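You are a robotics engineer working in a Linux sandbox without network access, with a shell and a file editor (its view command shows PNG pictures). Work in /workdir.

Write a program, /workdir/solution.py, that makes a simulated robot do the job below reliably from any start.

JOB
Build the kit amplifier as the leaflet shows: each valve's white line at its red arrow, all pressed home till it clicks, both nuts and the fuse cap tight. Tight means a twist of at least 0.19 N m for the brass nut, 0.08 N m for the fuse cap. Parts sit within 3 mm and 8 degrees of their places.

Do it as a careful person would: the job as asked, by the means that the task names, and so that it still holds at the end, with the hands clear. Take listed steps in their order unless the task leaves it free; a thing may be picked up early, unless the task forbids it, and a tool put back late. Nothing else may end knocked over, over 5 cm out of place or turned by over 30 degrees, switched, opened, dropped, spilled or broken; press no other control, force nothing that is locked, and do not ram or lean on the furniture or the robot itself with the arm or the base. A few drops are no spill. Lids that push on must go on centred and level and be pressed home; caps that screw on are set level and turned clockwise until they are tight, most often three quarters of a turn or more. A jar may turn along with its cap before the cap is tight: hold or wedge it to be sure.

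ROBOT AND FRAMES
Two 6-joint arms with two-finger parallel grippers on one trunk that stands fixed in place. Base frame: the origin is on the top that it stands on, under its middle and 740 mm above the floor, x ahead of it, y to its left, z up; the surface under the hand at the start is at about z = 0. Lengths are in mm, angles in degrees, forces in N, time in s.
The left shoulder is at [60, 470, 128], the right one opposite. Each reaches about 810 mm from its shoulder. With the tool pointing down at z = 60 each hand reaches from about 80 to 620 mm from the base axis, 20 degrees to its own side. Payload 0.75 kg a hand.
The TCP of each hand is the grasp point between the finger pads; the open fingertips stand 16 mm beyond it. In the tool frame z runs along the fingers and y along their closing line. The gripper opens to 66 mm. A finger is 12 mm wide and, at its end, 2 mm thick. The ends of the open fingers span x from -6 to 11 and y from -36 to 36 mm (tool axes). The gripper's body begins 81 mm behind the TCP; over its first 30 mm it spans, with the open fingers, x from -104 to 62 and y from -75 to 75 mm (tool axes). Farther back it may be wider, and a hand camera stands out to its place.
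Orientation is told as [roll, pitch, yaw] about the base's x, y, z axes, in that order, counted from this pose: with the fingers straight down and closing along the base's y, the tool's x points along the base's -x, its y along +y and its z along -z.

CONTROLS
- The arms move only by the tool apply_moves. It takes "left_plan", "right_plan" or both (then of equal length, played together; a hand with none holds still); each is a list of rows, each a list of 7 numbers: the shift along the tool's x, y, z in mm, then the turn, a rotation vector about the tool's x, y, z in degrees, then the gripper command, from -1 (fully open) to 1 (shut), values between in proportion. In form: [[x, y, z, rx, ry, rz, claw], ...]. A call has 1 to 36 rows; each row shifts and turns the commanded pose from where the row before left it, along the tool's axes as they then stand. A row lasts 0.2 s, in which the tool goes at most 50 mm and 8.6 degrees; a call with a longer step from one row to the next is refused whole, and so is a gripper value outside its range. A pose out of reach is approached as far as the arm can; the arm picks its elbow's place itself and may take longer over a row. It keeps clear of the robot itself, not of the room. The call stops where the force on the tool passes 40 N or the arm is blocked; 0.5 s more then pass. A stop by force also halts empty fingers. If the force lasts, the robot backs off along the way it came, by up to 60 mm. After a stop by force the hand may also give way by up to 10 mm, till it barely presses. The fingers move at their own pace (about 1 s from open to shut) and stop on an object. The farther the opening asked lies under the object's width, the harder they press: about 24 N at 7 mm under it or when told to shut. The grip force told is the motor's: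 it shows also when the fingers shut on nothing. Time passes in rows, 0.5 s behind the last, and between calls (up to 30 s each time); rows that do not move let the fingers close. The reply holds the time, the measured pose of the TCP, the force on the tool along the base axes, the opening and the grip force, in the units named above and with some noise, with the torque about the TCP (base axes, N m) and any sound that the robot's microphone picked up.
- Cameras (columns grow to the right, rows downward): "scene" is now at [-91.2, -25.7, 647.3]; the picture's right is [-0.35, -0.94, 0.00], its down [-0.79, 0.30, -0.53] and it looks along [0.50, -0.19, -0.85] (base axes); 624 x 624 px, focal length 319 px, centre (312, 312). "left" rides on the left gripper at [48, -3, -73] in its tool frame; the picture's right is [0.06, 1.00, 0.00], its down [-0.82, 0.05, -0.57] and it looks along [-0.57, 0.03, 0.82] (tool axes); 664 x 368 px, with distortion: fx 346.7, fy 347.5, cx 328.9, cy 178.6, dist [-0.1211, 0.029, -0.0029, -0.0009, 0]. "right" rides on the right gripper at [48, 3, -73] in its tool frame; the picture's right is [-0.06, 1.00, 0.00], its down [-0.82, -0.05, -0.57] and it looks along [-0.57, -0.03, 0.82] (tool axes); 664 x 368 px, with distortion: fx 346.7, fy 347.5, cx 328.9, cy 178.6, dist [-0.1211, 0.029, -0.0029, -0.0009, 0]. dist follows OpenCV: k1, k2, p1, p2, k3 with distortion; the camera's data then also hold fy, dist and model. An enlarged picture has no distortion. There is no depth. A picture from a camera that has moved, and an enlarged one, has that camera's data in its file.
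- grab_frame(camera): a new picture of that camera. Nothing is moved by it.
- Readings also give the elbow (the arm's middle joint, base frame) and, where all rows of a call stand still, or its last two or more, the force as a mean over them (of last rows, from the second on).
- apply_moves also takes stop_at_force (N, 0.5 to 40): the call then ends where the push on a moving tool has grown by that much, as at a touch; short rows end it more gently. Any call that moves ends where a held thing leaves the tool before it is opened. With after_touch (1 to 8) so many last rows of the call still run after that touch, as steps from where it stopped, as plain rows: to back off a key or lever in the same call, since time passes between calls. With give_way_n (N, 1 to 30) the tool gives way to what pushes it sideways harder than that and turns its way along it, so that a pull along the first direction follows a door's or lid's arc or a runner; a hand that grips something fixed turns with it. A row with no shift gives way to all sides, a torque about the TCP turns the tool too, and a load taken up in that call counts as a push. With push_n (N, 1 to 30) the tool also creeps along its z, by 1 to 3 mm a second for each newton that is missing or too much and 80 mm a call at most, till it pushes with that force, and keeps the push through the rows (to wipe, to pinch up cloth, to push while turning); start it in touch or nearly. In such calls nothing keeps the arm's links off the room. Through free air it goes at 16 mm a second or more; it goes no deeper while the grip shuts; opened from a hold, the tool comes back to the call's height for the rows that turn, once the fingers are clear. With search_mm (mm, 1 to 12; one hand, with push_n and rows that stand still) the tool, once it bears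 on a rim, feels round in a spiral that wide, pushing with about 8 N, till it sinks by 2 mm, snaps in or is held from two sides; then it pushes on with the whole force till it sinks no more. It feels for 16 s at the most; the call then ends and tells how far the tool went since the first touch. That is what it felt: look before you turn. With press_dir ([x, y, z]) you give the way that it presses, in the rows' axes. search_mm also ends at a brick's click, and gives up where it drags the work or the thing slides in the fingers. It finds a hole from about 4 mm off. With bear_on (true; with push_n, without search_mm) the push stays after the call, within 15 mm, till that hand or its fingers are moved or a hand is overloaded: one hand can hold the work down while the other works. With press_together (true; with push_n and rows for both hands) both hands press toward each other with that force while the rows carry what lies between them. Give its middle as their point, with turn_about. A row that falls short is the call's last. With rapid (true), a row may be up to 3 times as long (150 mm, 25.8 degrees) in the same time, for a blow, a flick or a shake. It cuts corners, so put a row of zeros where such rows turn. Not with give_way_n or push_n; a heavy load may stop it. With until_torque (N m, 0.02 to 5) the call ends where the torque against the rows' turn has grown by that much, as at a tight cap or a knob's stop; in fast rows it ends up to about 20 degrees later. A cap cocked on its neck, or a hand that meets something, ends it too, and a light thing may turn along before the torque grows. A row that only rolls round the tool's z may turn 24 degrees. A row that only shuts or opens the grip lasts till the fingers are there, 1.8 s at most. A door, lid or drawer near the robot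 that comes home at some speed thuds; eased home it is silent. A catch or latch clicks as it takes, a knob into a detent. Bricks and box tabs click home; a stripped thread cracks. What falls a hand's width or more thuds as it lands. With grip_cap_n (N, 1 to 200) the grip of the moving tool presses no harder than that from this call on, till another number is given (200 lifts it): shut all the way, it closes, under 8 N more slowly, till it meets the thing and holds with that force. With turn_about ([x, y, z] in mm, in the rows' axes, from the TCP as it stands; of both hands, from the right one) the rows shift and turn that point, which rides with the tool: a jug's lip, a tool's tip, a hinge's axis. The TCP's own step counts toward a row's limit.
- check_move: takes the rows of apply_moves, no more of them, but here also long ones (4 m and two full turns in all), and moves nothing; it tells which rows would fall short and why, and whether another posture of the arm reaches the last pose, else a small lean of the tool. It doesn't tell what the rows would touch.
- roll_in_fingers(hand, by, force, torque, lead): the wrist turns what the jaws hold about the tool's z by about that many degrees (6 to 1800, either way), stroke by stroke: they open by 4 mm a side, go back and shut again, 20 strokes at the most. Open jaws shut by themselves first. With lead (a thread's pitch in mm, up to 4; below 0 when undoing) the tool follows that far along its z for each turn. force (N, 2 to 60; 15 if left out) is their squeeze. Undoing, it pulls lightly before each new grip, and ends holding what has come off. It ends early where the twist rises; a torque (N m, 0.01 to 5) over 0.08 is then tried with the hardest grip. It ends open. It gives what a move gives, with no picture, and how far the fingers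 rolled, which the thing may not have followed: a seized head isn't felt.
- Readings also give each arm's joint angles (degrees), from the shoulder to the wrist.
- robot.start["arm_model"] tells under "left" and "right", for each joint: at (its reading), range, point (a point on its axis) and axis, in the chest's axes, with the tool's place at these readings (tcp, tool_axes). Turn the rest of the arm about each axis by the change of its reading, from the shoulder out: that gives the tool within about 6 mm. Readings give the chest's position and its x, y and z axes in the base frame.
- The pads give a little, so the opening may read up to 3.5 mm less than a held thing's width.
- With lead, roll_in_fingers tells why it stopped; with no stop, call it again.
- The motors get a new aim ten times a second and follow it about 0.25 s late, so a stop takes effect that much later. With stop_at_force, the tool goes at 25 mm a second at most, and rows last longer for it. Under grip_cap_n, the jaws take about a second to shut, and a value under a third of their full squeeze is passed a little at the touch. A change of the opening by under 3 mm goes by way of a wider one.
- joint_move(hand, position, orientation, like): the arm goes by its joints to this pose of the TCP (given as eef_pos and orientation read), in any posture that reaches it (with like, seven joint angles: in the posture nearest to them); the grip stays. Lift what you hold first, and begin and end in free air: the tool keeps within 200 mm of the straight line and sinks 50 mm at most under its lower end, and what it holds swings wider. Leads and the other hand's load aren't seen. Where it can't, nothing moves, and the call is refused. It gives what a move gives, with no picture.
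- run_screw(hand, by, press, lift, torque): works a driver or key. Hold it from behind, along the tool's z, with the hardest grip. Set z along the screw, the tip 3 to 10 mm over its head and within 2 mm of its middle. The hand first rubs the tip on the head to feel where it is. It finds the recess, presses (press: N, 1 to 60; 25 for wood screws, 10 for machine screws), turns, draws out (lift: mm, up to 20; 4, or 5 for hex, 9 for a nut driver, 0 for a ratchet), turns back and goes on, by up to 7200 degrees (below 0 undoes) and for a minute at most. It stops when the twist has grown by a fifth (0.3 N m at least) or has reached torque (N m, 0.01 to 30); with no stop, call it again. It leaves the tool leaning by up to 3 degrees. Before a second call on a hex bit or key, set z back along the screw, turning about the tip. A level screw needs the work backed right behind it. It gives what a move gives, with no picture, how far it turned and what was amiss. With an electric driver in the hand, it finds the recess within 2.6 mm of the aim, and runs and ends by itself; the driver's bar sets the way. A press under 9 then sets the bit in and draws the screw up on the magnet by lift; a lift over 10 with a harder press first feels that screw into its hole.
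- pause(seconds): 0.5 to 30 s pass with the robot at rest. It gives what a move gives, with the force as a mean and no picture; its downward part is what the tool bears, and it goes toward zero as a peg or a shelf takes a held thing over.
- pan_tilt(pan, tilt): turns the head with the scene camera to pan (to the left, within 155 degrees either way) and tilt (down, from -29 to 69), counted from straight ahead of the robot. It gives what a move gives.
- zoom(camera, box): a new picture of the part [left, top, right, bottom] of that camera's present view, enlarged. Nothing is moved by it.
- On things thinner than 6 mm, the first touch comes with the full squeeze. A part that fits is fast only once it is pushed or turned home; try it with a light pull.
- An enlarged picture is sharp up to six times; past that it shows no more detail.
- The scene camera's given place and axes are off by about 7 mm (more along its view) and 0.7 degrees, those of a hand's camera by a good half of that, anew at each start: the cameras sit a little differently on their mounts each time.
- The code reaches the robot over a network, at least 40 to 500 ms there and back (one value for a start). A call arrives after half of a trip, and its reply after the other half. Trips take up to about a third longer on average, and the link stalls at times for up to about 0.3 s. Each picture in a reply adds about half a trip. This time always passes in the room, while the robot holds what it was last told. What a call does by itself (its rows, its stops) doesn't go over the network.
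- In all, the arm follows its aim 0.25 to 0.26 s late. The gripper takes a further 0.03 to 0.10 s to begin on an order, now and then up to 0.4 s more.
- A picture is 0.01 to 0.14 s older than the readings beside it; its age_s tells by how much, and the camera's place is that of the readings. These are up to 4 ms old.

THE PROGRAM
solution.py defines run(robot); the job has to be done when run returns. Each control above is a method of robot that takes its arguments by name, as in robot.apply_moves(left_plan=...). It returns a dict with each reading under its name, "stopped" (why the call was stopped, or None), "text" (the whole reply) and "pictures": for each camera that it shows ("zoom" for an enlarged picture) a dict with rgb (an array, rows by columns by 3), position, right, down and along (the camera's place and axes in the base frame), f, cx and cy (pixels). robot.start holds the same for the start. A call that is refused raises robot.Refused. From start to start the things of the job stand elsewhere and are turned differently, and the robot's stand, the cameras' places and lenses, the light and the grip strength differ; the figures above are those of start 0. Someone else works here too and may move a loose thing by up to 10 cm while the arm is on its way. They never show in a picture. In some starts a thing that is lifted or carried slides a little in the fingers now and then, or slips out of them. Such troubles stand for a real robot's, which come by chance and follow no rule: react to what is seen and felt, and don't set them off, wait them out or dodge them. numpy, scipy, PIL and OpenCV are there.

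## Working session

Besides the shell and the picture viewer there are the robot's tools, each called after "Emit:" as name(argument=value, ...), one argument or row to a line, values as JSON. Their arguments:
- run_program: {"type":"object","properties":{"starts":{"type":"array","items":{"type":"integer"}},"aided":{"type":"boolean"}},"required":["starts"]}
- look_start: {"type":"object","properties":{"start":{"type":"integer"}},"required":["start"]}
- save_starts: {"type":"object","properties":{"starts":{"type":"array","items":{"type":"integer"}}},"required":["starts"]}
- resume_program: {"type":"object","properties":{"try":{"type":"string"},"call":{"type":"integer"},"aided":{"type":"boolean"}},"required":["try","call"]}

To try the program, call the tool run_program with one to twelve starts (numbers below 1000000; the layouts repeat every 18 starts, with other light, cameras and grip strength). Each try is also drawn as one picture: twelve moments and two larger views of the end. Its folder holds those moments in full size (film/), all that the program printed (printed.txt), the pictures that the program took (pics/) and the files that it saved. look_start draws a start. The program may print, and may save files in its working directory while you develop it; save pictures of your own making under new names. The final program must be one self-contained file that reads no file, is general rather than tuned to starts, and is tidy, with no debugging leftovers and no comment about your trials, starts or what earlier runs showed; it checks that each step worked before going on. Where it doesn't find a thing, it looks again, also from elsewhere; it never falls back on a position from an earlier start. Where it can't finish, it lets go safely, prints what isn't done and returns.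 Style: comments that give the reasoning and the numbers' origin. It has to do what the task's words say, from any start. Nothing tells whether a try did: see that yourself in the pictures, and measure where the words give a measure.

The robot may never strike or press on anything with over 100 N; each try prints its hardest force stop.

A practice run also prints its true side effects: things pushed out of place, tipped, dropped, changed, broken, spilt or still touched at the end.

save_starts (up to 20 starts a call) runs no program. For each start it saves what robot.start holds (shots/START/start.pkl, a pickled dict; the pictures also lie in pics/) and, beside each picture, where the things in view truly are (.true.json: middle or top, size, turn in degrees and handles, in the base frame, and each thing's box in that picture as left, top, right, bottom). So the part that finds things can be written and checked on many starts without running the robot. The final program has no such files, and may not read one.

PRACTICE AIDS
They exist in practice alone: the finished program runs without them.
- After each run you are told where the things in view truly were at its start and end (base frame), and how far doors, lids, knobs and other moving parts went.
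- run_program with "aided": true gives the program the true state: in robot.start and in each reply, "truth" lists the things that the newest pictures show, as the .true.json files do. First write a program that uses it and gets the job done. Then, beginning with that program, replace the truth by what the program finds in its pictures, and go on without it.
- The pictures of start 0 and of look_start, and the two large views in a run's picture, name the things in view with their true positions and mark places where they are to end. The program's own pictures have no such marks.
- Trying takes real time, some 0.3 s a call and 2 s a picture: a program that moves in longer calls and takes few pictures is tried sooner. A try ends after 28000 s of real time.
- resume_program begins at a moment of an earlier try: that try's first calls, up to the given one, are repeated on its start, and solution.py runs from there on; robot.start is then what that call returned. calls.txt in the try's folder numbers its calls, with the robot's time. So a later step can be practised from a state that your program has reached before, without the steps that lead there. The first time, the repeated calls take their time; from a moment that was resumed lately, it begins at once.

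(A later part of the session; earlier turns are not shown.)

```bash
cd /workdir && grep -A75 -m1 "MOUNT fuse cap" runs/018_start17/log.txt | grep -v "chassis \(left\|right\|scene\) sup 0.[5-9]" | cut -c1-150 | sed -e 's/ F \[.*w / w /' -e 's/likeness.*//' -e 's/ g [0-9.]* off/ off/'; echo; grep -A75 -m1 "TIGHTEN" runs/018_start13/log.txt | grep -E "TIGHTEN|gone|second|regrip|end|heard|released" | cut -c1-150
```

```text
 124.1 #64 MOUNT fuse cap [115. -68.]
 132.2 #66    look check_hold 0.48 moved(tool) [0.  0.7 0. ] turn 0.1 w 20.7 true-mine [1.2 1.9 0.1] yaw -79 tilt 0 z [97.0, 127.0]
 136.2 #69      hover(2) [ 0.2  0.5 28.  -0.   0.  -0.1] w 20.7 
 138.9 #70      lower 17 [-0.4  0.2 19.  -0.1  0.2 -0. ] w 20.7 
 140.5 #71      hover(1) [ 0.5  0.3 10.4  0.1 -0.1 -0.1] w 20.7 
 143.1 #72      lower 0 [-0.7  0.1  5.6 -0.1  0.3 -0.1] w 20.7 
 148.8 #73       [apply_moves] the right tool went since the first touch: [-0.7, -0.5, -4.4] | stopped in row 2 (right hand): it sank and bears again,
 148.8 #73      press 8 {'search_mm': 5} [ 0.2  0.3  0.8  0.   0.2 -0.1] w 20.6 unsynced
 150.8 #74      press 6  [ 0.1  0.3  0.7 -0.2  0.5 -0.1] w 20.6 unsynced
 150.8 #74    inserted True [] tool lean 1
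 155.1 #79    look confirm 0.68 moved(tool) [-0.5  0.2  0. ] turn 0.4 w 39.7 true-mine [1.  1.7 1. ] yaw 115 tilt 0 z [63.0, 93.0]
 155.1 #79    mounted true-mine [0.5 1.7 1. ] yaw 115 tilt 0 z [63.0, 93.0] 
 155.1 #79 TIGHTEN fuse cap right span 270 open 40.0 tilt 0
 161.8 #83     grip q7 -104.2 M 0.04 w 20.4 off [-0.3  0.1  0.4] 
 164.3 #84       [apply_moves] stopped in row 6 (right hand): the torque grew by the amount asked
 164.3 #84     stroke 31 q7 -104 -> -92 M [0.1, -0.19, -0.1] w 20.4 off [-0.3  0.2  1.4]
 164.3 #85     stroke gone 12 total 12 q7 -91.7 M 0.10 w 20.4 off [-0.3  0.3  0.4] (106.0, [63.0, 93.0], 0)
 166.0 #87       step 0 q7 -90.7 M -0.11 w 20.4 off [-0.2  0.3  0.4] (105.0, [63.0, 93.0], 0)
 167.7 #88       step 1 q7 -88.6 M -0.11 w 20.4 off [-0.3  0.3  0.4] 
 169.0 #89       step 2 q7 -86.6 M -0.12 w 20.4 off [-0.2  0.3  0.4] 
 170.3 #91       step 3 q7 -84.4 M -0.10 w 20.4 off [-0.1  0.2  0.4] (98.0, [63.0, 93.0], 0)
 172.1 #92       step 4 q7 -82.7 M -0.09 w 20.4 off [-0.1  0.3  0.4] 
 173.4 #93       step 5 q7 -80.5 M -0.13 w 20.4 off [-0.2  0.3  0.3] 
 174.7 #95       step 6 q7 -78.5 M -0.11 w 20.4 off [-0.1  0.3  0.3] (92.0, [63.0, 93.0], 0)
 176.4 #96       step 7 q7 -76.6 M -0.13 w 20.4 off [-0.2  0.3  0.3] 
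 177.7 #97       step 8 q7 -74.4 M -0.14 w 20.4 off [-0.2  0.3  0.3] 
 179.0 #99       step 9 q7 -72.7 M -0.13 w 20.4 off [-0.1  0.3  0.3] (87.0, [63.0, 93.0], 0)
 180.7 #100       step 10 q7 -70.4 M -0.11 w 20.4 off [-0.1  0.3  0.3] 
 182.0 #101       step 11 q7 -68.8 M -0.14 w 20.4 off [-0.1  0.3  0.3] 
 183.3 #103       step 12 q7 -66.5 M -0.13 w 20.4 off [-0.   0.3  0.3] (80.0, [63.0, 93.0], 0)
 185.0 #104       step 13 q7 -64.6 M -0.15 w 20.4 off [-0.   0.3  0.3] 
 192.0 #109     grip q7 -104.1 M -0.00 w 20.7 off [-0.2  0.2 -0.9] 
 200.6 #110     stroke 31 q7 -104 -> -14 M [0.1, -0.13, -0.02] w 20.6 off [ 0.3  0.3 -0.1]
 200.6 #111     stroke gone 90 total 102 q7 -14.2 M 0.02 w 20.6 off [ 0.5  0.4 -1.2] (-11.0, [62.0, 92.0], 0)
 208.8 #116     grip q7 -104.3 M -0.02 w 20.3 off [-0.2  0.1  1.1] 
 217.4 #117     stroke 31 q7 -104 -> -14 M [-0.15, 0.18, -0.01] w 20.4 off [0.5 0.1 2.3]
 217.4 #118     stroke gone 90 total 192 q7 -14.4 M 0.01 w 20.4 off [0.6 0.2 0.8] (-98.0, [62.0, 92.0], 0)
 230.0 #126     grip q7 -104.1 M -0.03 w 20.5 off [-0.1 -0.1 -0.4] 
 231.3 #127       [apply_moves] stopped in row 3 (right hand): the torque grew by the amount asked
 231.3 #127     stroke 31 q7 -104 -> -104 M [0.03, -0.06, -0.1] w 20.5 off [0.1 0.  1.6]
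 231.3 #128     stroke gone 0 total 192 q7 -103.5 M 0.10 w 20.5 off [ 0.  -0.  -0.5] (-98.0, [62.0, 92.0], 0)
 233.0 #130       step 0 q7 -102.4 M -0.12 w 20.5 off [-0.1  0.  -0.5] (-99.0, [62.0, 92.0], 0)
 234.7 #131       step 1 q7 -100.1 M -0.09 w 20.5 off [ 0.  -0.  -0.5] 
 236.1 #132       step 2 q7 -98.3 M -0.14 w 20.5 off [ 0.  -0.  -0.5] 
 237.4 #134       step 3 q7 -96.2 M -0.12 w 20.5 off [ 0.   0.  -0.5] (-105.0, [62.0, 92.0], 0)
 239.1 #135       step 4 q7 -94.6 M -0.11 w 20.5 off [ 0.   0.  -0.5] 
 240.4 #136       step 5 q7 -92.4 M -0.15 w 20.5 off [ 0.   0.  -0.5] 
 241.7 #138       step 6 q7 -90.2 M -0.13 w 20.5 off [ 0.   0.  -0.6] (-111.0, [62.0, 92.0], 0)
 243.5 #139       step 7 q7 -88.4 M -0.14 w 20.5 off [-0.   0.  -0.6] 
 244.8 #140       step 8 q7 -86.2 M -0.12 w 20.5 off [ 0.   0.  -0.6] 
 246.1 #142       step 9 q7 -84.4 M -0.11 w 20.5 off [ 0.  -0.  -0.6] (-117.0, [62.0, 92.0], 0)
 247.8 #143       step 10 q7 -82.4 M -0.13 w 20.5 off [ 0.   0.  -0.6] 
 249.1 #144       step 11 q7 -80.7 M -0.11 w 20.5 off [ 0.   0.  -0.6] 
 250.4 #146       step 12 q7 -78.6 M -0.12 w 20.5 off [ 0.   0.  -0.6] (-123.0, [62.0, 92.0], 0)
 252.2 #147       step 13 q7 -76.4 M -0.14 w 20.5 off [ 0.  -0.  -0.6] 
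 258.8 #152     grip q7 -104.2 M -0.00 w 20.3 off [-0.4  0.3 -1. ] 
 268.6 #153     stroke 31 q7 -104 -> -14 M [-0.08, 0.04, -0.01] w 20.3 off [0.2 0.3 0.7]
 268.6 #154     stroke gone 90 total 282 q7 -13.9 M 0.01 w 20.3 off [ 0.3  0.4 -1.3] (145.0, [61.0, 91.0], 0)
 279.8 #161     grip q7 -104.3 M -0.00 w 20.2 off [ 0.  -0.3 -0.4] 
 281.1 #162       [apply_moves] stopped in row 3 (right hand): the torque grew by the amount asked
 281.1 #162     stroke 31 q7 -104 -> -103 M [-0.08, 0.04, -0.11] w 20.2 off [ 0.2 -0.3  2.1]
 281.1 #163     stroke gone 0 total 282 q7 -103.2 M 0.11 w 20.2 off [ 0.  -0.2 -0.5] (144.0, [61.0, 91.0], 0)
 282.8 #165       step 0 q7 -101.9 M -0.14 w 20.2 off [ 0.1 -0.3 -0.5] (142.0, [61.0, 91.0], 0)
 284.5 #166       step 1 q7 -99.9 M -0.12 w 20.2 off [ 0.2 -0.2 -0.5] 
 285.8 #167       step 2 q7 -98.2 M -0.15 w 20.2 off [ 0.2 -0.3 -0.5] 
 287.1 #169       step 3 q7 -96.0 M -0.11 w 20.2 off [ 0.1 -0.2 -0.5] (136.0, [61.0, 91.0], 0)
 288.8 #170       step 4 q7 -94.0 M -0.11 w 20.2 off [ 0.2 -0.2 -0.5] 
 290.1 #171       step 5 q7 -91.6 M -0.08 w 20.2 off [ 0.1 -0.2 -0.5] 
 291.5 #173       step 6 q7 -89.7 M -0.13 w 20.2 off [ 0.1 -0.2 -0.5] (130.0, [61.0, 91.0], 0)
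 293.2 #174       step 7 q7 -87.7 M -0.12 w 20.2 off [ 0.1 -0.3 -0.5] 
 294.5 #175       step 8 q7 -85.8 M -0.09 w 20.2 off [ 0.2 -0.3 -0.6] 
 295.8 #177       step 9 q7 -84.1 M -0.12 w 20.2 off [ 0.1 -0.2 -0.6] (125.0, [61.0, 91.0], 0)
 297.5 #178       step 10 q7 -81.9 M -0.12 w 20.2 off [ 0.2 -0.2 -0.5] 

 168.5 #85 TIGHTEN fuse cap right span 270 open 40.0 tilt 0
 183.0 #93     stroke gone 3 total 3 q7 -107.9 M 0.14 w 20.9 g 28.2 off [-0.3 -0.7 -0.1] (-150.0, [63.0, 93.0], 0)
 214.5 #119     stroke gone 0 total 3 q7 -111.2 M 0.13 w 20.9 g 28.3 off [-0.6 -0.8 -0.2] (-178.0, [63.0, 93.0], 0)
 254.9 #147     stroke gone 90 total 93 q7 -21.8 M -0.12 w 21.1 g 27.3 off [-0.7 -0.8 -0.3] (65.0, [62.0, 92.0], 0)
 273.8 #155     stroke gone 90 total 183 q7 -21.8 M 0.07 w 20.5 g 27.9 off [ 0.1 -0.9 -0.2] (-26.0, [62.0, 92.0], 0)
 288.7 #165     stroke gone 6 total 189 q7 -106.2 M 0.14 w 20.8 g 28.2 off [-0.1  0.2 -1.2] (-31.0, [62.0, 92.0], 0)
 321.6 #192     stroke gone 0 total 189 q7 -110.6 M 0.14 w 20.6 g 27.8 off [-0.3  0.  -0.9] (-60.0, [62.0, 92.0], 0)
```

```bash
cd /workdir && wc -l src/* dev/*.py && cat build.py
```

```text
   136 src/10_geometry.py
   232 src/20_edges.py
    87 src/30_chassis.py
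   137 src/35_parts.py
    58 src/37_furniture.py
   298 src/38_finding.py
   356 src/40_arm.py
    76 src/50_room.py
   298 src/60_bench.py
   245 src/70_plan.py
   322 src/75_handling.py
   145 src/80_job.py
    94 dev/ba0.py
    24 dev/ba1.py
    28 dev/ba2.py
    21 dev/cam0.py
    53 dev/data.py
    15 dev/e1.py
   138 dev/e2.py
    22 dev/e3.py
    23 dev/e4.py
    72 dev/e5.py
    57 dev/e_base.py
    98 dev/hooks.py
    27 dev/jm.py
    30 dev/jm2.py
    25 dev/kin0.py
    29 dev/kin1.py
  2390 dev/lib.py
     1 dev/only.py
    24 dev/pv.py
    32 dev/reg1.py
    27 dev/reg2.py
     9 dev/t1.py
     1 dev/v.py
    32 dev/x0.py
  5662 total
import sys,glob
src=''.join(open(f).read() for f in sorted(glob.glob('/workdir/src/*.py')))
extra=''.join('\n\n'+open(f).read() for f in sys.argv[1:])
open('/workdir/solution.py','w').write(src+extra)
open('/workdir/dev/lib.py','w').write(src)
compile(src+extra,'solution.py','exec')
```

```bash
cd /workdir && cat src/10_geometry.py src/40_arm.py
```

```text
"""Builds the kit amplifier in the order of its leaflet."""
import copy

import cv2
import numpy as np
from scipy.spatial.transform import Rotation

cv2.setNumThreads(1)

# Lengths are in mm and angles in degrees. A pose is a 4 x 4 matrix; a twist is a shift and a
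# rotation vector, six numbers in all.

EX, EY, EZ = np.eye(3)


class Trouble(Exception):
    """A step did not work; the caller tries again or gives the part up."""


def frame(axes=None, at=(0, 0, 0)):
    pose = np.eye(4)
    pose[:3, 3] = at
    if axes is not None:
        pose[:3, :3] = axes
    return pose


def shift(x=0, y=0, z=0):
    return frame(at=(x, y, z))


def turn(axis, degrees):
    """A turn about the x, y or z axis (0, 1, 2)."""
    i, j = (axis + 1) % 3, (axis + 2) % 3
    pose = np.eye(4)
    pose[i, i] = pose[j, j] = np.cos(np.radians(degrees))
    pose[j, i] = np.sin(np.radians(degrees))
    pose[i, j] = -pose[j, i]
    return pose


def twist(x):
    return frame(cv2.Rodrigues(np.radians(np.asarray(x[3:], float)))[0], x[:3])


def untwist(pose):
    return np.r_[pose[:3, 3], Rotation.from_matrix(pose[:3, :3]).as_rotvec(degrees=True)]


def inverse(pose):
    return frame(pose[:3, :3].T, -pose[:3, 3] @ pose[:3, :3])


def put(pose, points):
    return np.asarray(points, float) @ pose[:3, :3].T + pose[:3, 3]


def between(a, b, share):
    return a @ twist(share * untwist(inverse(a) @ b))


def length(v):
    return np.sqrt(np.einsum("...i,...i", v, v))


def unit(v):
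    return v / (length(v)[..., None] + 1e-12)


def heading(v):
    return np.degrees(np.arctan2(v[1], v[0]))


def wrap(degrees):
    return (degrees + 180) % 360 - 180


def angle(a, b):
    return np.degrees(np.arctan2(length(np.cross(a, b)), a @ b))


def lean(pose):
    """How far the z axis of a pose is off the vertical."""
    return angle(pose[:3, 2], EZ)


def derivative(function, x, step=0.01):
    at = function(x)
    return at, np.array([(function(x + d) - at) / step for d in step * np.eye(len(x))]).T


def lifted(pose, height):
    return shift(z=height) @ pose


class Solid:
    """A box (half its length and width) or a drum (its radius) on the xy plane of a pose."""

    def __init__(self, pose, height, radius=0.0, half=(0, 0)):
        self.centred = pose @ shift(z=height / 2)
        self.back = inverse(self.centred)
        self.half, self.radius = np.array([*half, height / 2]), radius
        extent = abs(pose[:3, :3]) @ self.half + radius * length(pose[:3, :2])
        middle = put(pose, height / 2 * EZ)
        self.low, self.high = middle - extent, middle + extent

    def corners(self):
        rim = arc(0, 0, 0, 1, 24)[:, :3] * self.radius + np.sign(arc(0, 0, 0, 1, 24)[:, :3]) * self.half
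        return put(self.centred, np.vstack([rim - self.half * EZ, rim + self.half * EZ]))

    def gap(self, points):
        """How far points lie outside; below zero within."""
        out = abs(put(self.back, points)) - self.half
        side = length(np.maximum(out[:, :2], 0)) + np.minimum(out[:, :2].max(1), 0) - self.radius
        out = np.stack([side, out[:, 2]], 1)
        return length(np.maximum(out, 0)) + np.minimum(out.max(1), 0)

    def hides(self, points, eye):
        start = put(self.back, points)
        way = put(self.back, eye) - start + 1e-9
        size = self.half + (self.radius, self.radius, 0)
        ends = (-size - start) / way, (size - start) / way
        enters = np.maximum(np.minimum(*ends).max(1), 0)
        leaves = np.minimum(np.maximum(*ends).min(1), 1)
        if not self.radius:
            return enters < leaves
        nearest = -(start * way)[:, :2].sum(1) / (way[:, :2] ** 2).sum(1)
        nearest = start + np.clip(nearest, enters, leaves)[:, None] * way
        return (enters < leaves) & (length(nearest[:, :2]) < self.radius)


def unhidden(rows, eye, solids):
    """The rows whose first three numbers are a point that no solid hides."""
    for solid in solids:
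        rows = rows[~solid.hides(rows[:, :3], eye)]
    return rows


# ---------------------------------------------------------------------------------------------
# The arms. Links and ranges are those of robot.start["arm_model"]; both arms are counted with
# the right arm's signs, and the joint that has no range is left out.
# ---------------------------------------------------------------------------------------------

UPPER_ARM, UPPER_ARM_BEND = np.hypot(60, 300), np.degrees(np.arctan2(60, 300))
FOREARM, WRIST_TO_TCP, OPENING = 300.0, 199.7, 66.0
TOOL_DOWN = turn(1, 180)
# Kept a few degrees inside the true ranges, and clear of the straight elbow and wrist.
JOINT_LOW = np.array([-165, -95, 24, -150, 12, -170])
JOINT_HIGH = np.array([165, 66, 168, 150, 123, 170])


def links(shoulder, q):
    """Frames at the six joints (the axes are z, y, y, z, y, z) and at the TCP."""
    waist = shift(*shoulder) @ turn(2, q[0])
    upper = waist @ turn(1, q[1])
    elbow = upper @ shift(60, 0, 300) @ turn(1, q[2])
    forearm = elbow @ turn(2, q[3])
    wrist = forearm @ shift(z=FOREARM) @ turn(1, q[4])
    hand = wrist @ turn(2, q[5])
    return waist, upper, elbow, forearm, wrist, hand, hand @ shift(z=WRIST_TO_TCP)


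def joints(shoulder, tools):
    """Joint angles for tool poses, elbow up; NaN where one is too far off."""
    wrist = tools[..., :3, 3] - WRIST_TO_TCP * tools[..., :3, 2] - shoulder
    cosine = (length(wrist) ** 2 - UPPER_ARM ** 2 - FOREARM ** 2) / (2 * UPPER_ARM * FOREARM)
    bend = np.arccos(np.where(abs(cosine) < 1, cosine, np.nan))
    waist = np.arctan2(wrist[..., 1], wrist[..., 0])
    upper = (np.arctan2(length(wrist[..., :2]), wrist[..., 2])
             - np.arctan2(FOREARM * np.sin(bend), UPPER_ARM + FOREARM * np.cos(bend)))
    # The rows of the tool's axes, turned back by the waist and by the forearm's pitch.
    x, y, z = np.moveaxis(tools[..., :3, :3], -2, 0)
    c, s = np.cos(waist)[..., None], np.sin(waist)[..., None]
    x, y = c * x + s * y, c * y - s * x
    c, s = np.cos(upper + bend)[..., None], np.sin(upper + bend)[..., None]
    x, z = c * x - s * z, s * x + c * z
    q = [waist, upper, bend, np.arctan2(y[..., 2], x[..., 2]),
         np.arctan2(np.hypot(x[..., 2], y[..., 2]), z[..., 2]), np.arctan2(z[..., 1], -z[..., 0])]
    return np.degrees(np.stack(q, -1)) + (0, -UPPER_ARM_BEND, UPPER_ARM_BEND, 0, 0, 0)


def slack(q):
    """How far each joint hangs from its command, and how far its friction lets it trail.

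    Both follow the levers of the links' weights; the factors are fitted to steps in free air.
    """
    a = np.radians([q[1] + UPPER_ARM_BEND, q[1] + q[2], q[3], q[4]])
    (upper, fore, roll, pitch), c = np.sin(a), np.cos(a)
    hand = fore * c[3] + c[1] * pitch * c[2]
    sag = (0, 1.1 * upper + 0.6 * fore + 0.1 * hand, 0.55 * fore + 0.1 * hand,
           -0.55 * fore * pitch * roll, 0.35 * (c[1] * pitch + fore * c[3] * c[2]), 0)
    band = 0.25, max(0.48 * (upper + fore + 0.67 * hand) - 0.05, 0.15), 0.45, 0.15, 0.1, 0.22
    return np.array(sag), np.array(band)


class Calibration:
    """A Kalman filter for all that the readings get wrong.

    For each arm: six joint offsets, its camera's seat (a twist) and the give of its three
    pitch joints under their own weight. Then the scene camera's seat and the chassis's pose.
    Every picture of the chassis ties them together.
    """

    ARM = {"left": slice(0, 15), "right": slice(15, 30)}
    SEAT = {"left": slice(6, 12), "right": slice(21, 27), "scene": slice(30, 36)}
    CHASSIS = slice(36, 42)

    def __init__(self):
        arm = [1.5, 1.5, 1.5, 2.5, 2.5, 2.5] + [3] * 3 + [0.4] * 3 + [0.4] * 3
        self.x = np.zeros(42)
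        self.covariance = np.diag(np.array(arm * 2 + [6, 6, 9] + [0.6] * 3 + [1] * 6) ** 2)
        self.anchor = np.eye(4)
        self.arms = {}

    def free_chassis(self, rough):
        """Forgets where the chassis was; it still stands flat on the table."""
        self.anchor = rough
        self.x[self.CHASSIS] = 0
        self.covariance[self.CHASSIS] = self.covariance[:, self.CHASSIS] = 0
        self.covariance[self.CHASSIS, self.CHASSIS] = np.diag(
            np.array([20, 20, 0.5, 0.03, 0.03, 4]) ** 2)

    def chassis(self, x=None):
        return self.anchor @ twist((self.x if x is None else x)[self.CHASSIS])

    def offsets(self, name, q, x=None):
        """True minus read joint angles. The give follows the lever of the links beyond."""
        own = (self.x if x is None else x)[self.ARM[name]]
        upper, fore, hand = np.sin(np.radians(np.cumsum(q[[1, 2, 4]]) + (UPPER_ARM_BEND, 0, 0)))
        return own[:6] + (0, own[12] * (upper + 0.6 * fore + 0.2 * hand),
                          own[13] * (fore + 0.3 * hand), 0, own[14] * hand, 0)

    def camera(self, view, x=None):
        x = self.x if x is None else x
        seat = twist(x[self.SEAT[view.camera]])
        if view.camera == "scene":
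            return view.stated @ seat
        arm = self.arms[view.camera]
        q = view.joints + self.offsets(arm.name, view.joints, x)
        return links(arm.shoulder, q)[-1] @ arm.mount @ seat

    def apparent(self, view):
        """How the chassis's apparent pose in a view depends on the state, and its covariance."""
        back = inverse(self.chassis()) @ self.camera(view)
        _, slopes = derivative(
            lambda x: untwist(back @ inverse(self.camera(view, x)) @ self.chassis(x)), self.x)
        # What no constant explains, about the camera: 0.25 mm and 0.05 degrees a picture.
        _, loose = derivative(lambda x: untwist(back @ twist(x) @ inverse(back)), np.zeros(6))
        noise = loose @ np.diag(np.array([0.25] * 3 + [0.05] * 3) ** 2) @ loose.T
        return slopes, noise, slopes @ self.covariance @ slopes.T + noise

    def learn(self, view, fit, slopes, noise):
        """Takes in a fit that was made with the expectation from apparent() as its prior."""
        expected = slopes @ self.covariance @ slopes.T + noise
        gain = self.covariance @ slopes.T @ np.linalg.inv(expected)
        seen, before = inverse(view.pose) @ fit.pose, self.x
        for _ in range(3):
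            miss = untwist(inverse(self.chassis()) @ self.camera(view) @ seen)
            self.x = before + gain @ (miss + slopes @ (self.x - before))
        self.covariance = self.covariance - gain @ (expected - fit.covariance) @ gain.T
        if view.camera != "scene":
            # Load and posture change the offsets a little, so the filter never quite freezes.
            first = self.ARM[view.camera].start
            self.covariance[range(first, first + 6), range(first, first + 6)] += 0.02 ** 2
        view.pose = self.chassis() @ inverse(seen)


def hand_pieces(width):
    """The gripper's convex pieces: two fingers, their two carriages and the body. Each is a pair
    of rectangles (x, x, y, y, z) in the tool frame."""
    tips, roots, carriages = ([(x0, x1, s * (width / 2 + y0), s * (width / 2 + y1), z) for s in (-1, 1)]
                              for x0, x1, y0, y1, z in
                              ((-6, 7, 0, 2.5, 16.5), (-27, 31, 2, 21, -45), (-23, 23, 3, 24, -75)))
    body = [(-26, 26, -76, 76, -75, -102), (26, 60, -13, 13, -68, -110),
            (-112, 30, -28, 28, -97, -140), (-36, 36, -36, 36, -140, -235)]
    return np.array([*zip(tips, roots), *zip(roots, carriages),
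                     *[(box[:5], box[:4] + box[5:]) for box in body]], float)


def corners(piece):
    return piece[:, [[0, 2, 4], [0, 3, 4], [1, 3, 4], [1, 2, 4]]].reshape(-1, 3)


def surface(pieces, step):
    """Points all over some pieces of the gripper, no farther apart than the step."""
    points = []
    for a, b in pieces:
        for share in np.linspace(0, 1, int(abs(b[4] - a[4]) / step) + 2):
            x0, x1, y0, y1, z = a + share * (b - a)
            x, y = np.meshgrid(np.linspace(x0, x1, int(abs(x1 - x0) / step) + 2),
                               np.linspace(y0, y1, int(abs(y1 - y0) / step) + 2))
            outer = (x == x0) | (x == x1) | (y == y0) | (y == y1) | (share == 0)
            points.append(np.stack([x, y, 0 * x + z], -1)[outer])
    return np.vstack(points)


def finger_points(width):
    pieces = hand_pieces(width)
    return np.vstack([surface(pieces[:2], 8), surface(pieces[2:4], 16)])


BODY_POINTS = surface(hand_pieces(0)[4:], 20)


class Arm:
    """One arm, moved by true poses of its TCP."""

    def __init__(self, robot, name, calibration):
        self.robot, self.name, self.calibration = robot, name, calibration
        calibration.arms[name] = self
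        model = robot.start["arm_model"][name]
        self.shoulder = np.add(robot.start["chest position"], model["point"][1])
        self.signs = np.array([model["axis"][0][2], 1, 1] * 2)[[0, 1, 2, 3, 4, 3]]
        self.sounds = []
        self.read(robot.start)
        self.mount = inverse(self.stated) @ stated_pose(robot.start["pictures"][name])
        self.command = self.stated
        self.synced = False
        self.extra, self.doubt = np.zeros((6, 2)), np.tile(np.diag([0.3, 0.1]) ** 2, (6, 1, 1))
        self.claw = -1.0
        # The part in the fingers, and its pose in the tool frame.
        self.load = self.hold = None

    def read(self, reply):
        self.reply = reply
        axes = Rotation.from_euler("xyz", reply[self.name + "_orientation"], degrees=True)
        self.stated = frame(axes.as_matrix(), reply[self.name + "_eef_pos"]) @ TOOL_DOWN
        self.q = self.joints_at(self.stated)
        self.width = reply[self.name + "_width"]
        self.sounds += [reply["heard"]] if "heard" in reply else []
        return reply

    def joints_at(self, stated):
        """The joint readings are rounded to 0.1 degree, the pose is finer: use that if it can."""
        told = np.delete(self.reply[self.name + "_joint angles"], 2) * self.signs
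        q = joints(self.shoulder, stated)
        return told + wrap(q - told) if q[2] > 20 else told

    def pose_at(self, q):
        return links(self.shoulder, q + self.calibration.offsets(self.name, q))[-1]

    @property
    def pose(self):
        return self.pose_at(self.q)

    def solve(self, pose):
        """Joint readings that give a true pose; None out of reach."""
        q = joints(self.shoulder, pose)
        q = q - self.calibration.offsets(self.name, q - self.calibration.offsets(self.name, q))
        return q if (q > JOINT_LOW).all() and (q < JOINT_HIGH).all() else None

    def elbow_y(self, q):
        waist, upper = np.radians(q[..., 0]), np.radians(q[..., 1] + UPPER_ARM_BEND)
        return self.shoulder[1] + UPPER_ARM * np.sin(upper) * np.sin(waist)

    def reach(self, pose):
        q = self.solve(pose)
        if q is None:
            raise Trouble("out of reach")
        return q

    def play(self, commands, **options):
        """Plays commanded joint angles, a row for each, split up where a row would be too long."""
        rows = []
        for q in commands:
            goal = links(self.shoulder, q)[-1]
            whole = untwist(inverse(self.command) @ goal)
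            only_rolls = abs(whole[:5]).max() < 0.02
            count = int(max(length(whole[:3]) / 48, length(whole[3:]) / (23.9 if only_rolls else 8.4))) + 1
            for left in range(count, 0, -1):
                step = untwist(inverse(self.command) @ goal) / left
                step[:5] *= not only_rolls
                self.command = self.command @ twist(step)
                rows.append([*map(float, step), float(self.claw)])
        for first in range(0, len(rows), 36):
            reply = self.send(rows[first:first + 36], **options)
            if reply["stopped"]:
                break
        return reply

    def send(self, rows, **options):
        reply = self.read(self.robot.apply_moves(**{self.name + "_plan": rows}, **options))
        if reply["stopped"] or "out of reach" in reply["text"] or "push_n" in options:
            # After a stop or a guided move the robot's command is only roughly known.
            self.command, self.synced = self.stated, False
        return reply

    def sync(self):
        """joint_move takes an absolute pose, which makes the command known again. For free air."""
        if self.synced:
            return
        goal = links(self.shoulder, self.resting(self.q))[-1]
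        turns = Rotation.from_matrix((goal @ TOOL_DOWN)[:3, :3]).as_euler("xyz", degrees=True)
        try:
            self.read(self.robot.joint_move(
                hand=self.name, position=goal[:3, 3].tolist(), orientation=turns.tolist(),
                like=self.reply[self.name + "_joint angles"]))
            self.command, self.synced = goal, True
        except self.robot.Refused:
            pass

    def resting(self, q):
        """The command under which the joints stay at q."""
        return q - slack(q)[0] - self.extra[:, 0]

    def follow(self, path, touching=False, **options):
        """Runs along joint angles, each command just far enough ahead to make its joint slide.

        The lead is taken back at the end, or the joints would creep on.
        """
        steps = np.diff([self.q, *path], axis=0)
        ways = np.tanh(steps / 0.06)
        commands = [self.resting(q) + (slack(q)[1] - self.extra[:, 1]) * way
                    for q, way in zip(path, ways)]
        reply = self.play(commands + [commands[-1], self.resting(path[-1])], **options)
        if reply["stopped"] and not touching:
            raise Trouble(reply["stopped"])
        if self.synced and not touching:
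            self.learn(self.q - path[-1], ways[-1], abs(steps).sum())
        return reply

    def learn(self, miss, way, travelled):
        """A Kalman filter for each joint: how much more it hangs and how much less it trails than
        slack() says. A joint lands within about 0.12 degree; its sag drifts as the arm travels."""
        self.doubt[:, 0, 0] += min(0.001 * travelled, 0.05)
        self.doubt[:, 1, 1] += 0.0005
        slopes = np.stack([np.ones(6), way], 1) * (abs(way) > 0.8)[:, None]
        both = (self.doubt @ slopes[..., None])[..., 0]
        gain = both / ((both * slopes).sum(1) + 0.12 ** 2)[:, None]
        self.extra = np.clip(self.extra + gain * miss[:, None], (-3, -0.4), (3, 0.2))
        self.doubt -= gain[:, :, None] * both[:, None]

    def settle(self, goal, within=0.8, point=(0, 0, 0)):
        """Nudges the joints till a point of the tool frame is so near to where the goal puts it.

        Errors in height count less. The wrist joints jump by 0.3 degree when they break free, so
        they are left alone once the tool points right to 0.8 degree, and each try asks for less.
        """
        for nudges in range(8):
            miss = put(goal, point) - put(self.pose, point)
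            askew = length(untwist(inverse(goal) @ self.pose)[3:]) > 0.8
            if nudges == 7 or not askew and length(miss * (1, 1, 0.4)) < within + 0.15 * nudges:
                return
            if askew:
                self.follow([self.reach(goal)])
            else:
                _, slopes = derivative(
                    lambda q: put(self.pose_at(np.r_[q, self.q[3:]]), point), self.q[:3])
                self.follow([self.q + np.r_[np.linalg.solve(slopes, miss), 0, 0, 0]])

    def sweep(self, *stops):
        """Joint angles from here through the stops, one set for each row, slower at the end."""
        path, q = [], self.q
        for stop in stops:
            marks = [self.pose_at(q + (stop - q) * k / 4) for k in range(5)]
            steps = np.array([untwist(inverse(a) @ b) for a, b in zip(marks, marks[1:])])
            count = int(4 * max(length(steps[:, :3]).max() / 40, length(steps[:, 3:]).max() / 7.5)) + 1
            path += [q + (stop - q) * (k + 1) / count for k in range(count)]
            q = stop
        before = path[-2] if len(path) > 1 else self.q
        return np.array(path[:-1] + [before + 0.7 * (q - before), q])

    def line(self, goal, step, touching=False):
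        """Goes straight to a pose, by at most so many mm a row."""
        if not touching:
            self.sync()
        start = self.pose
        whole = untwist(inverse(start) @ goal)
        count = int(max(length(whole[:3]) / step, length(whole[3:]) / 6)) + 1
        return self.follow(np.array([self.reach(between(start, goal, (k + 1) / count))
                                     for k in range(count)]), touching)

    def rise(self, height):
        """Lifts the command straight up from wherever a push has left it."""
        rows = int(height / 4) + 1
        self.command = lifted(self.command, height)
        return self.send([[*map(float, height / rows * self.stated[2, :3]), 0.0, 0.0, 0.0, self.claw]] * rows)

    def still(self, count):
        return [[0.0] * 6 + [self.claw]] * count

    def press(self, force, rows=6, **options):
        """Pushes straight down, however the tool leans."""
        return self.send(self.still(rows), push_n=force, press_dir=(-self.pose[2, :3]).tolist(), **options)

    def set_opening(self, width):
        """The fingers follow during the next rows."""
        self.claw = float(np.clip(1 - 2 * width / OPENING, -1, 1))

    def jaws(self, width, **options):
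        self.set_opening(width)
        return self.send(self.still(1), **options)
```

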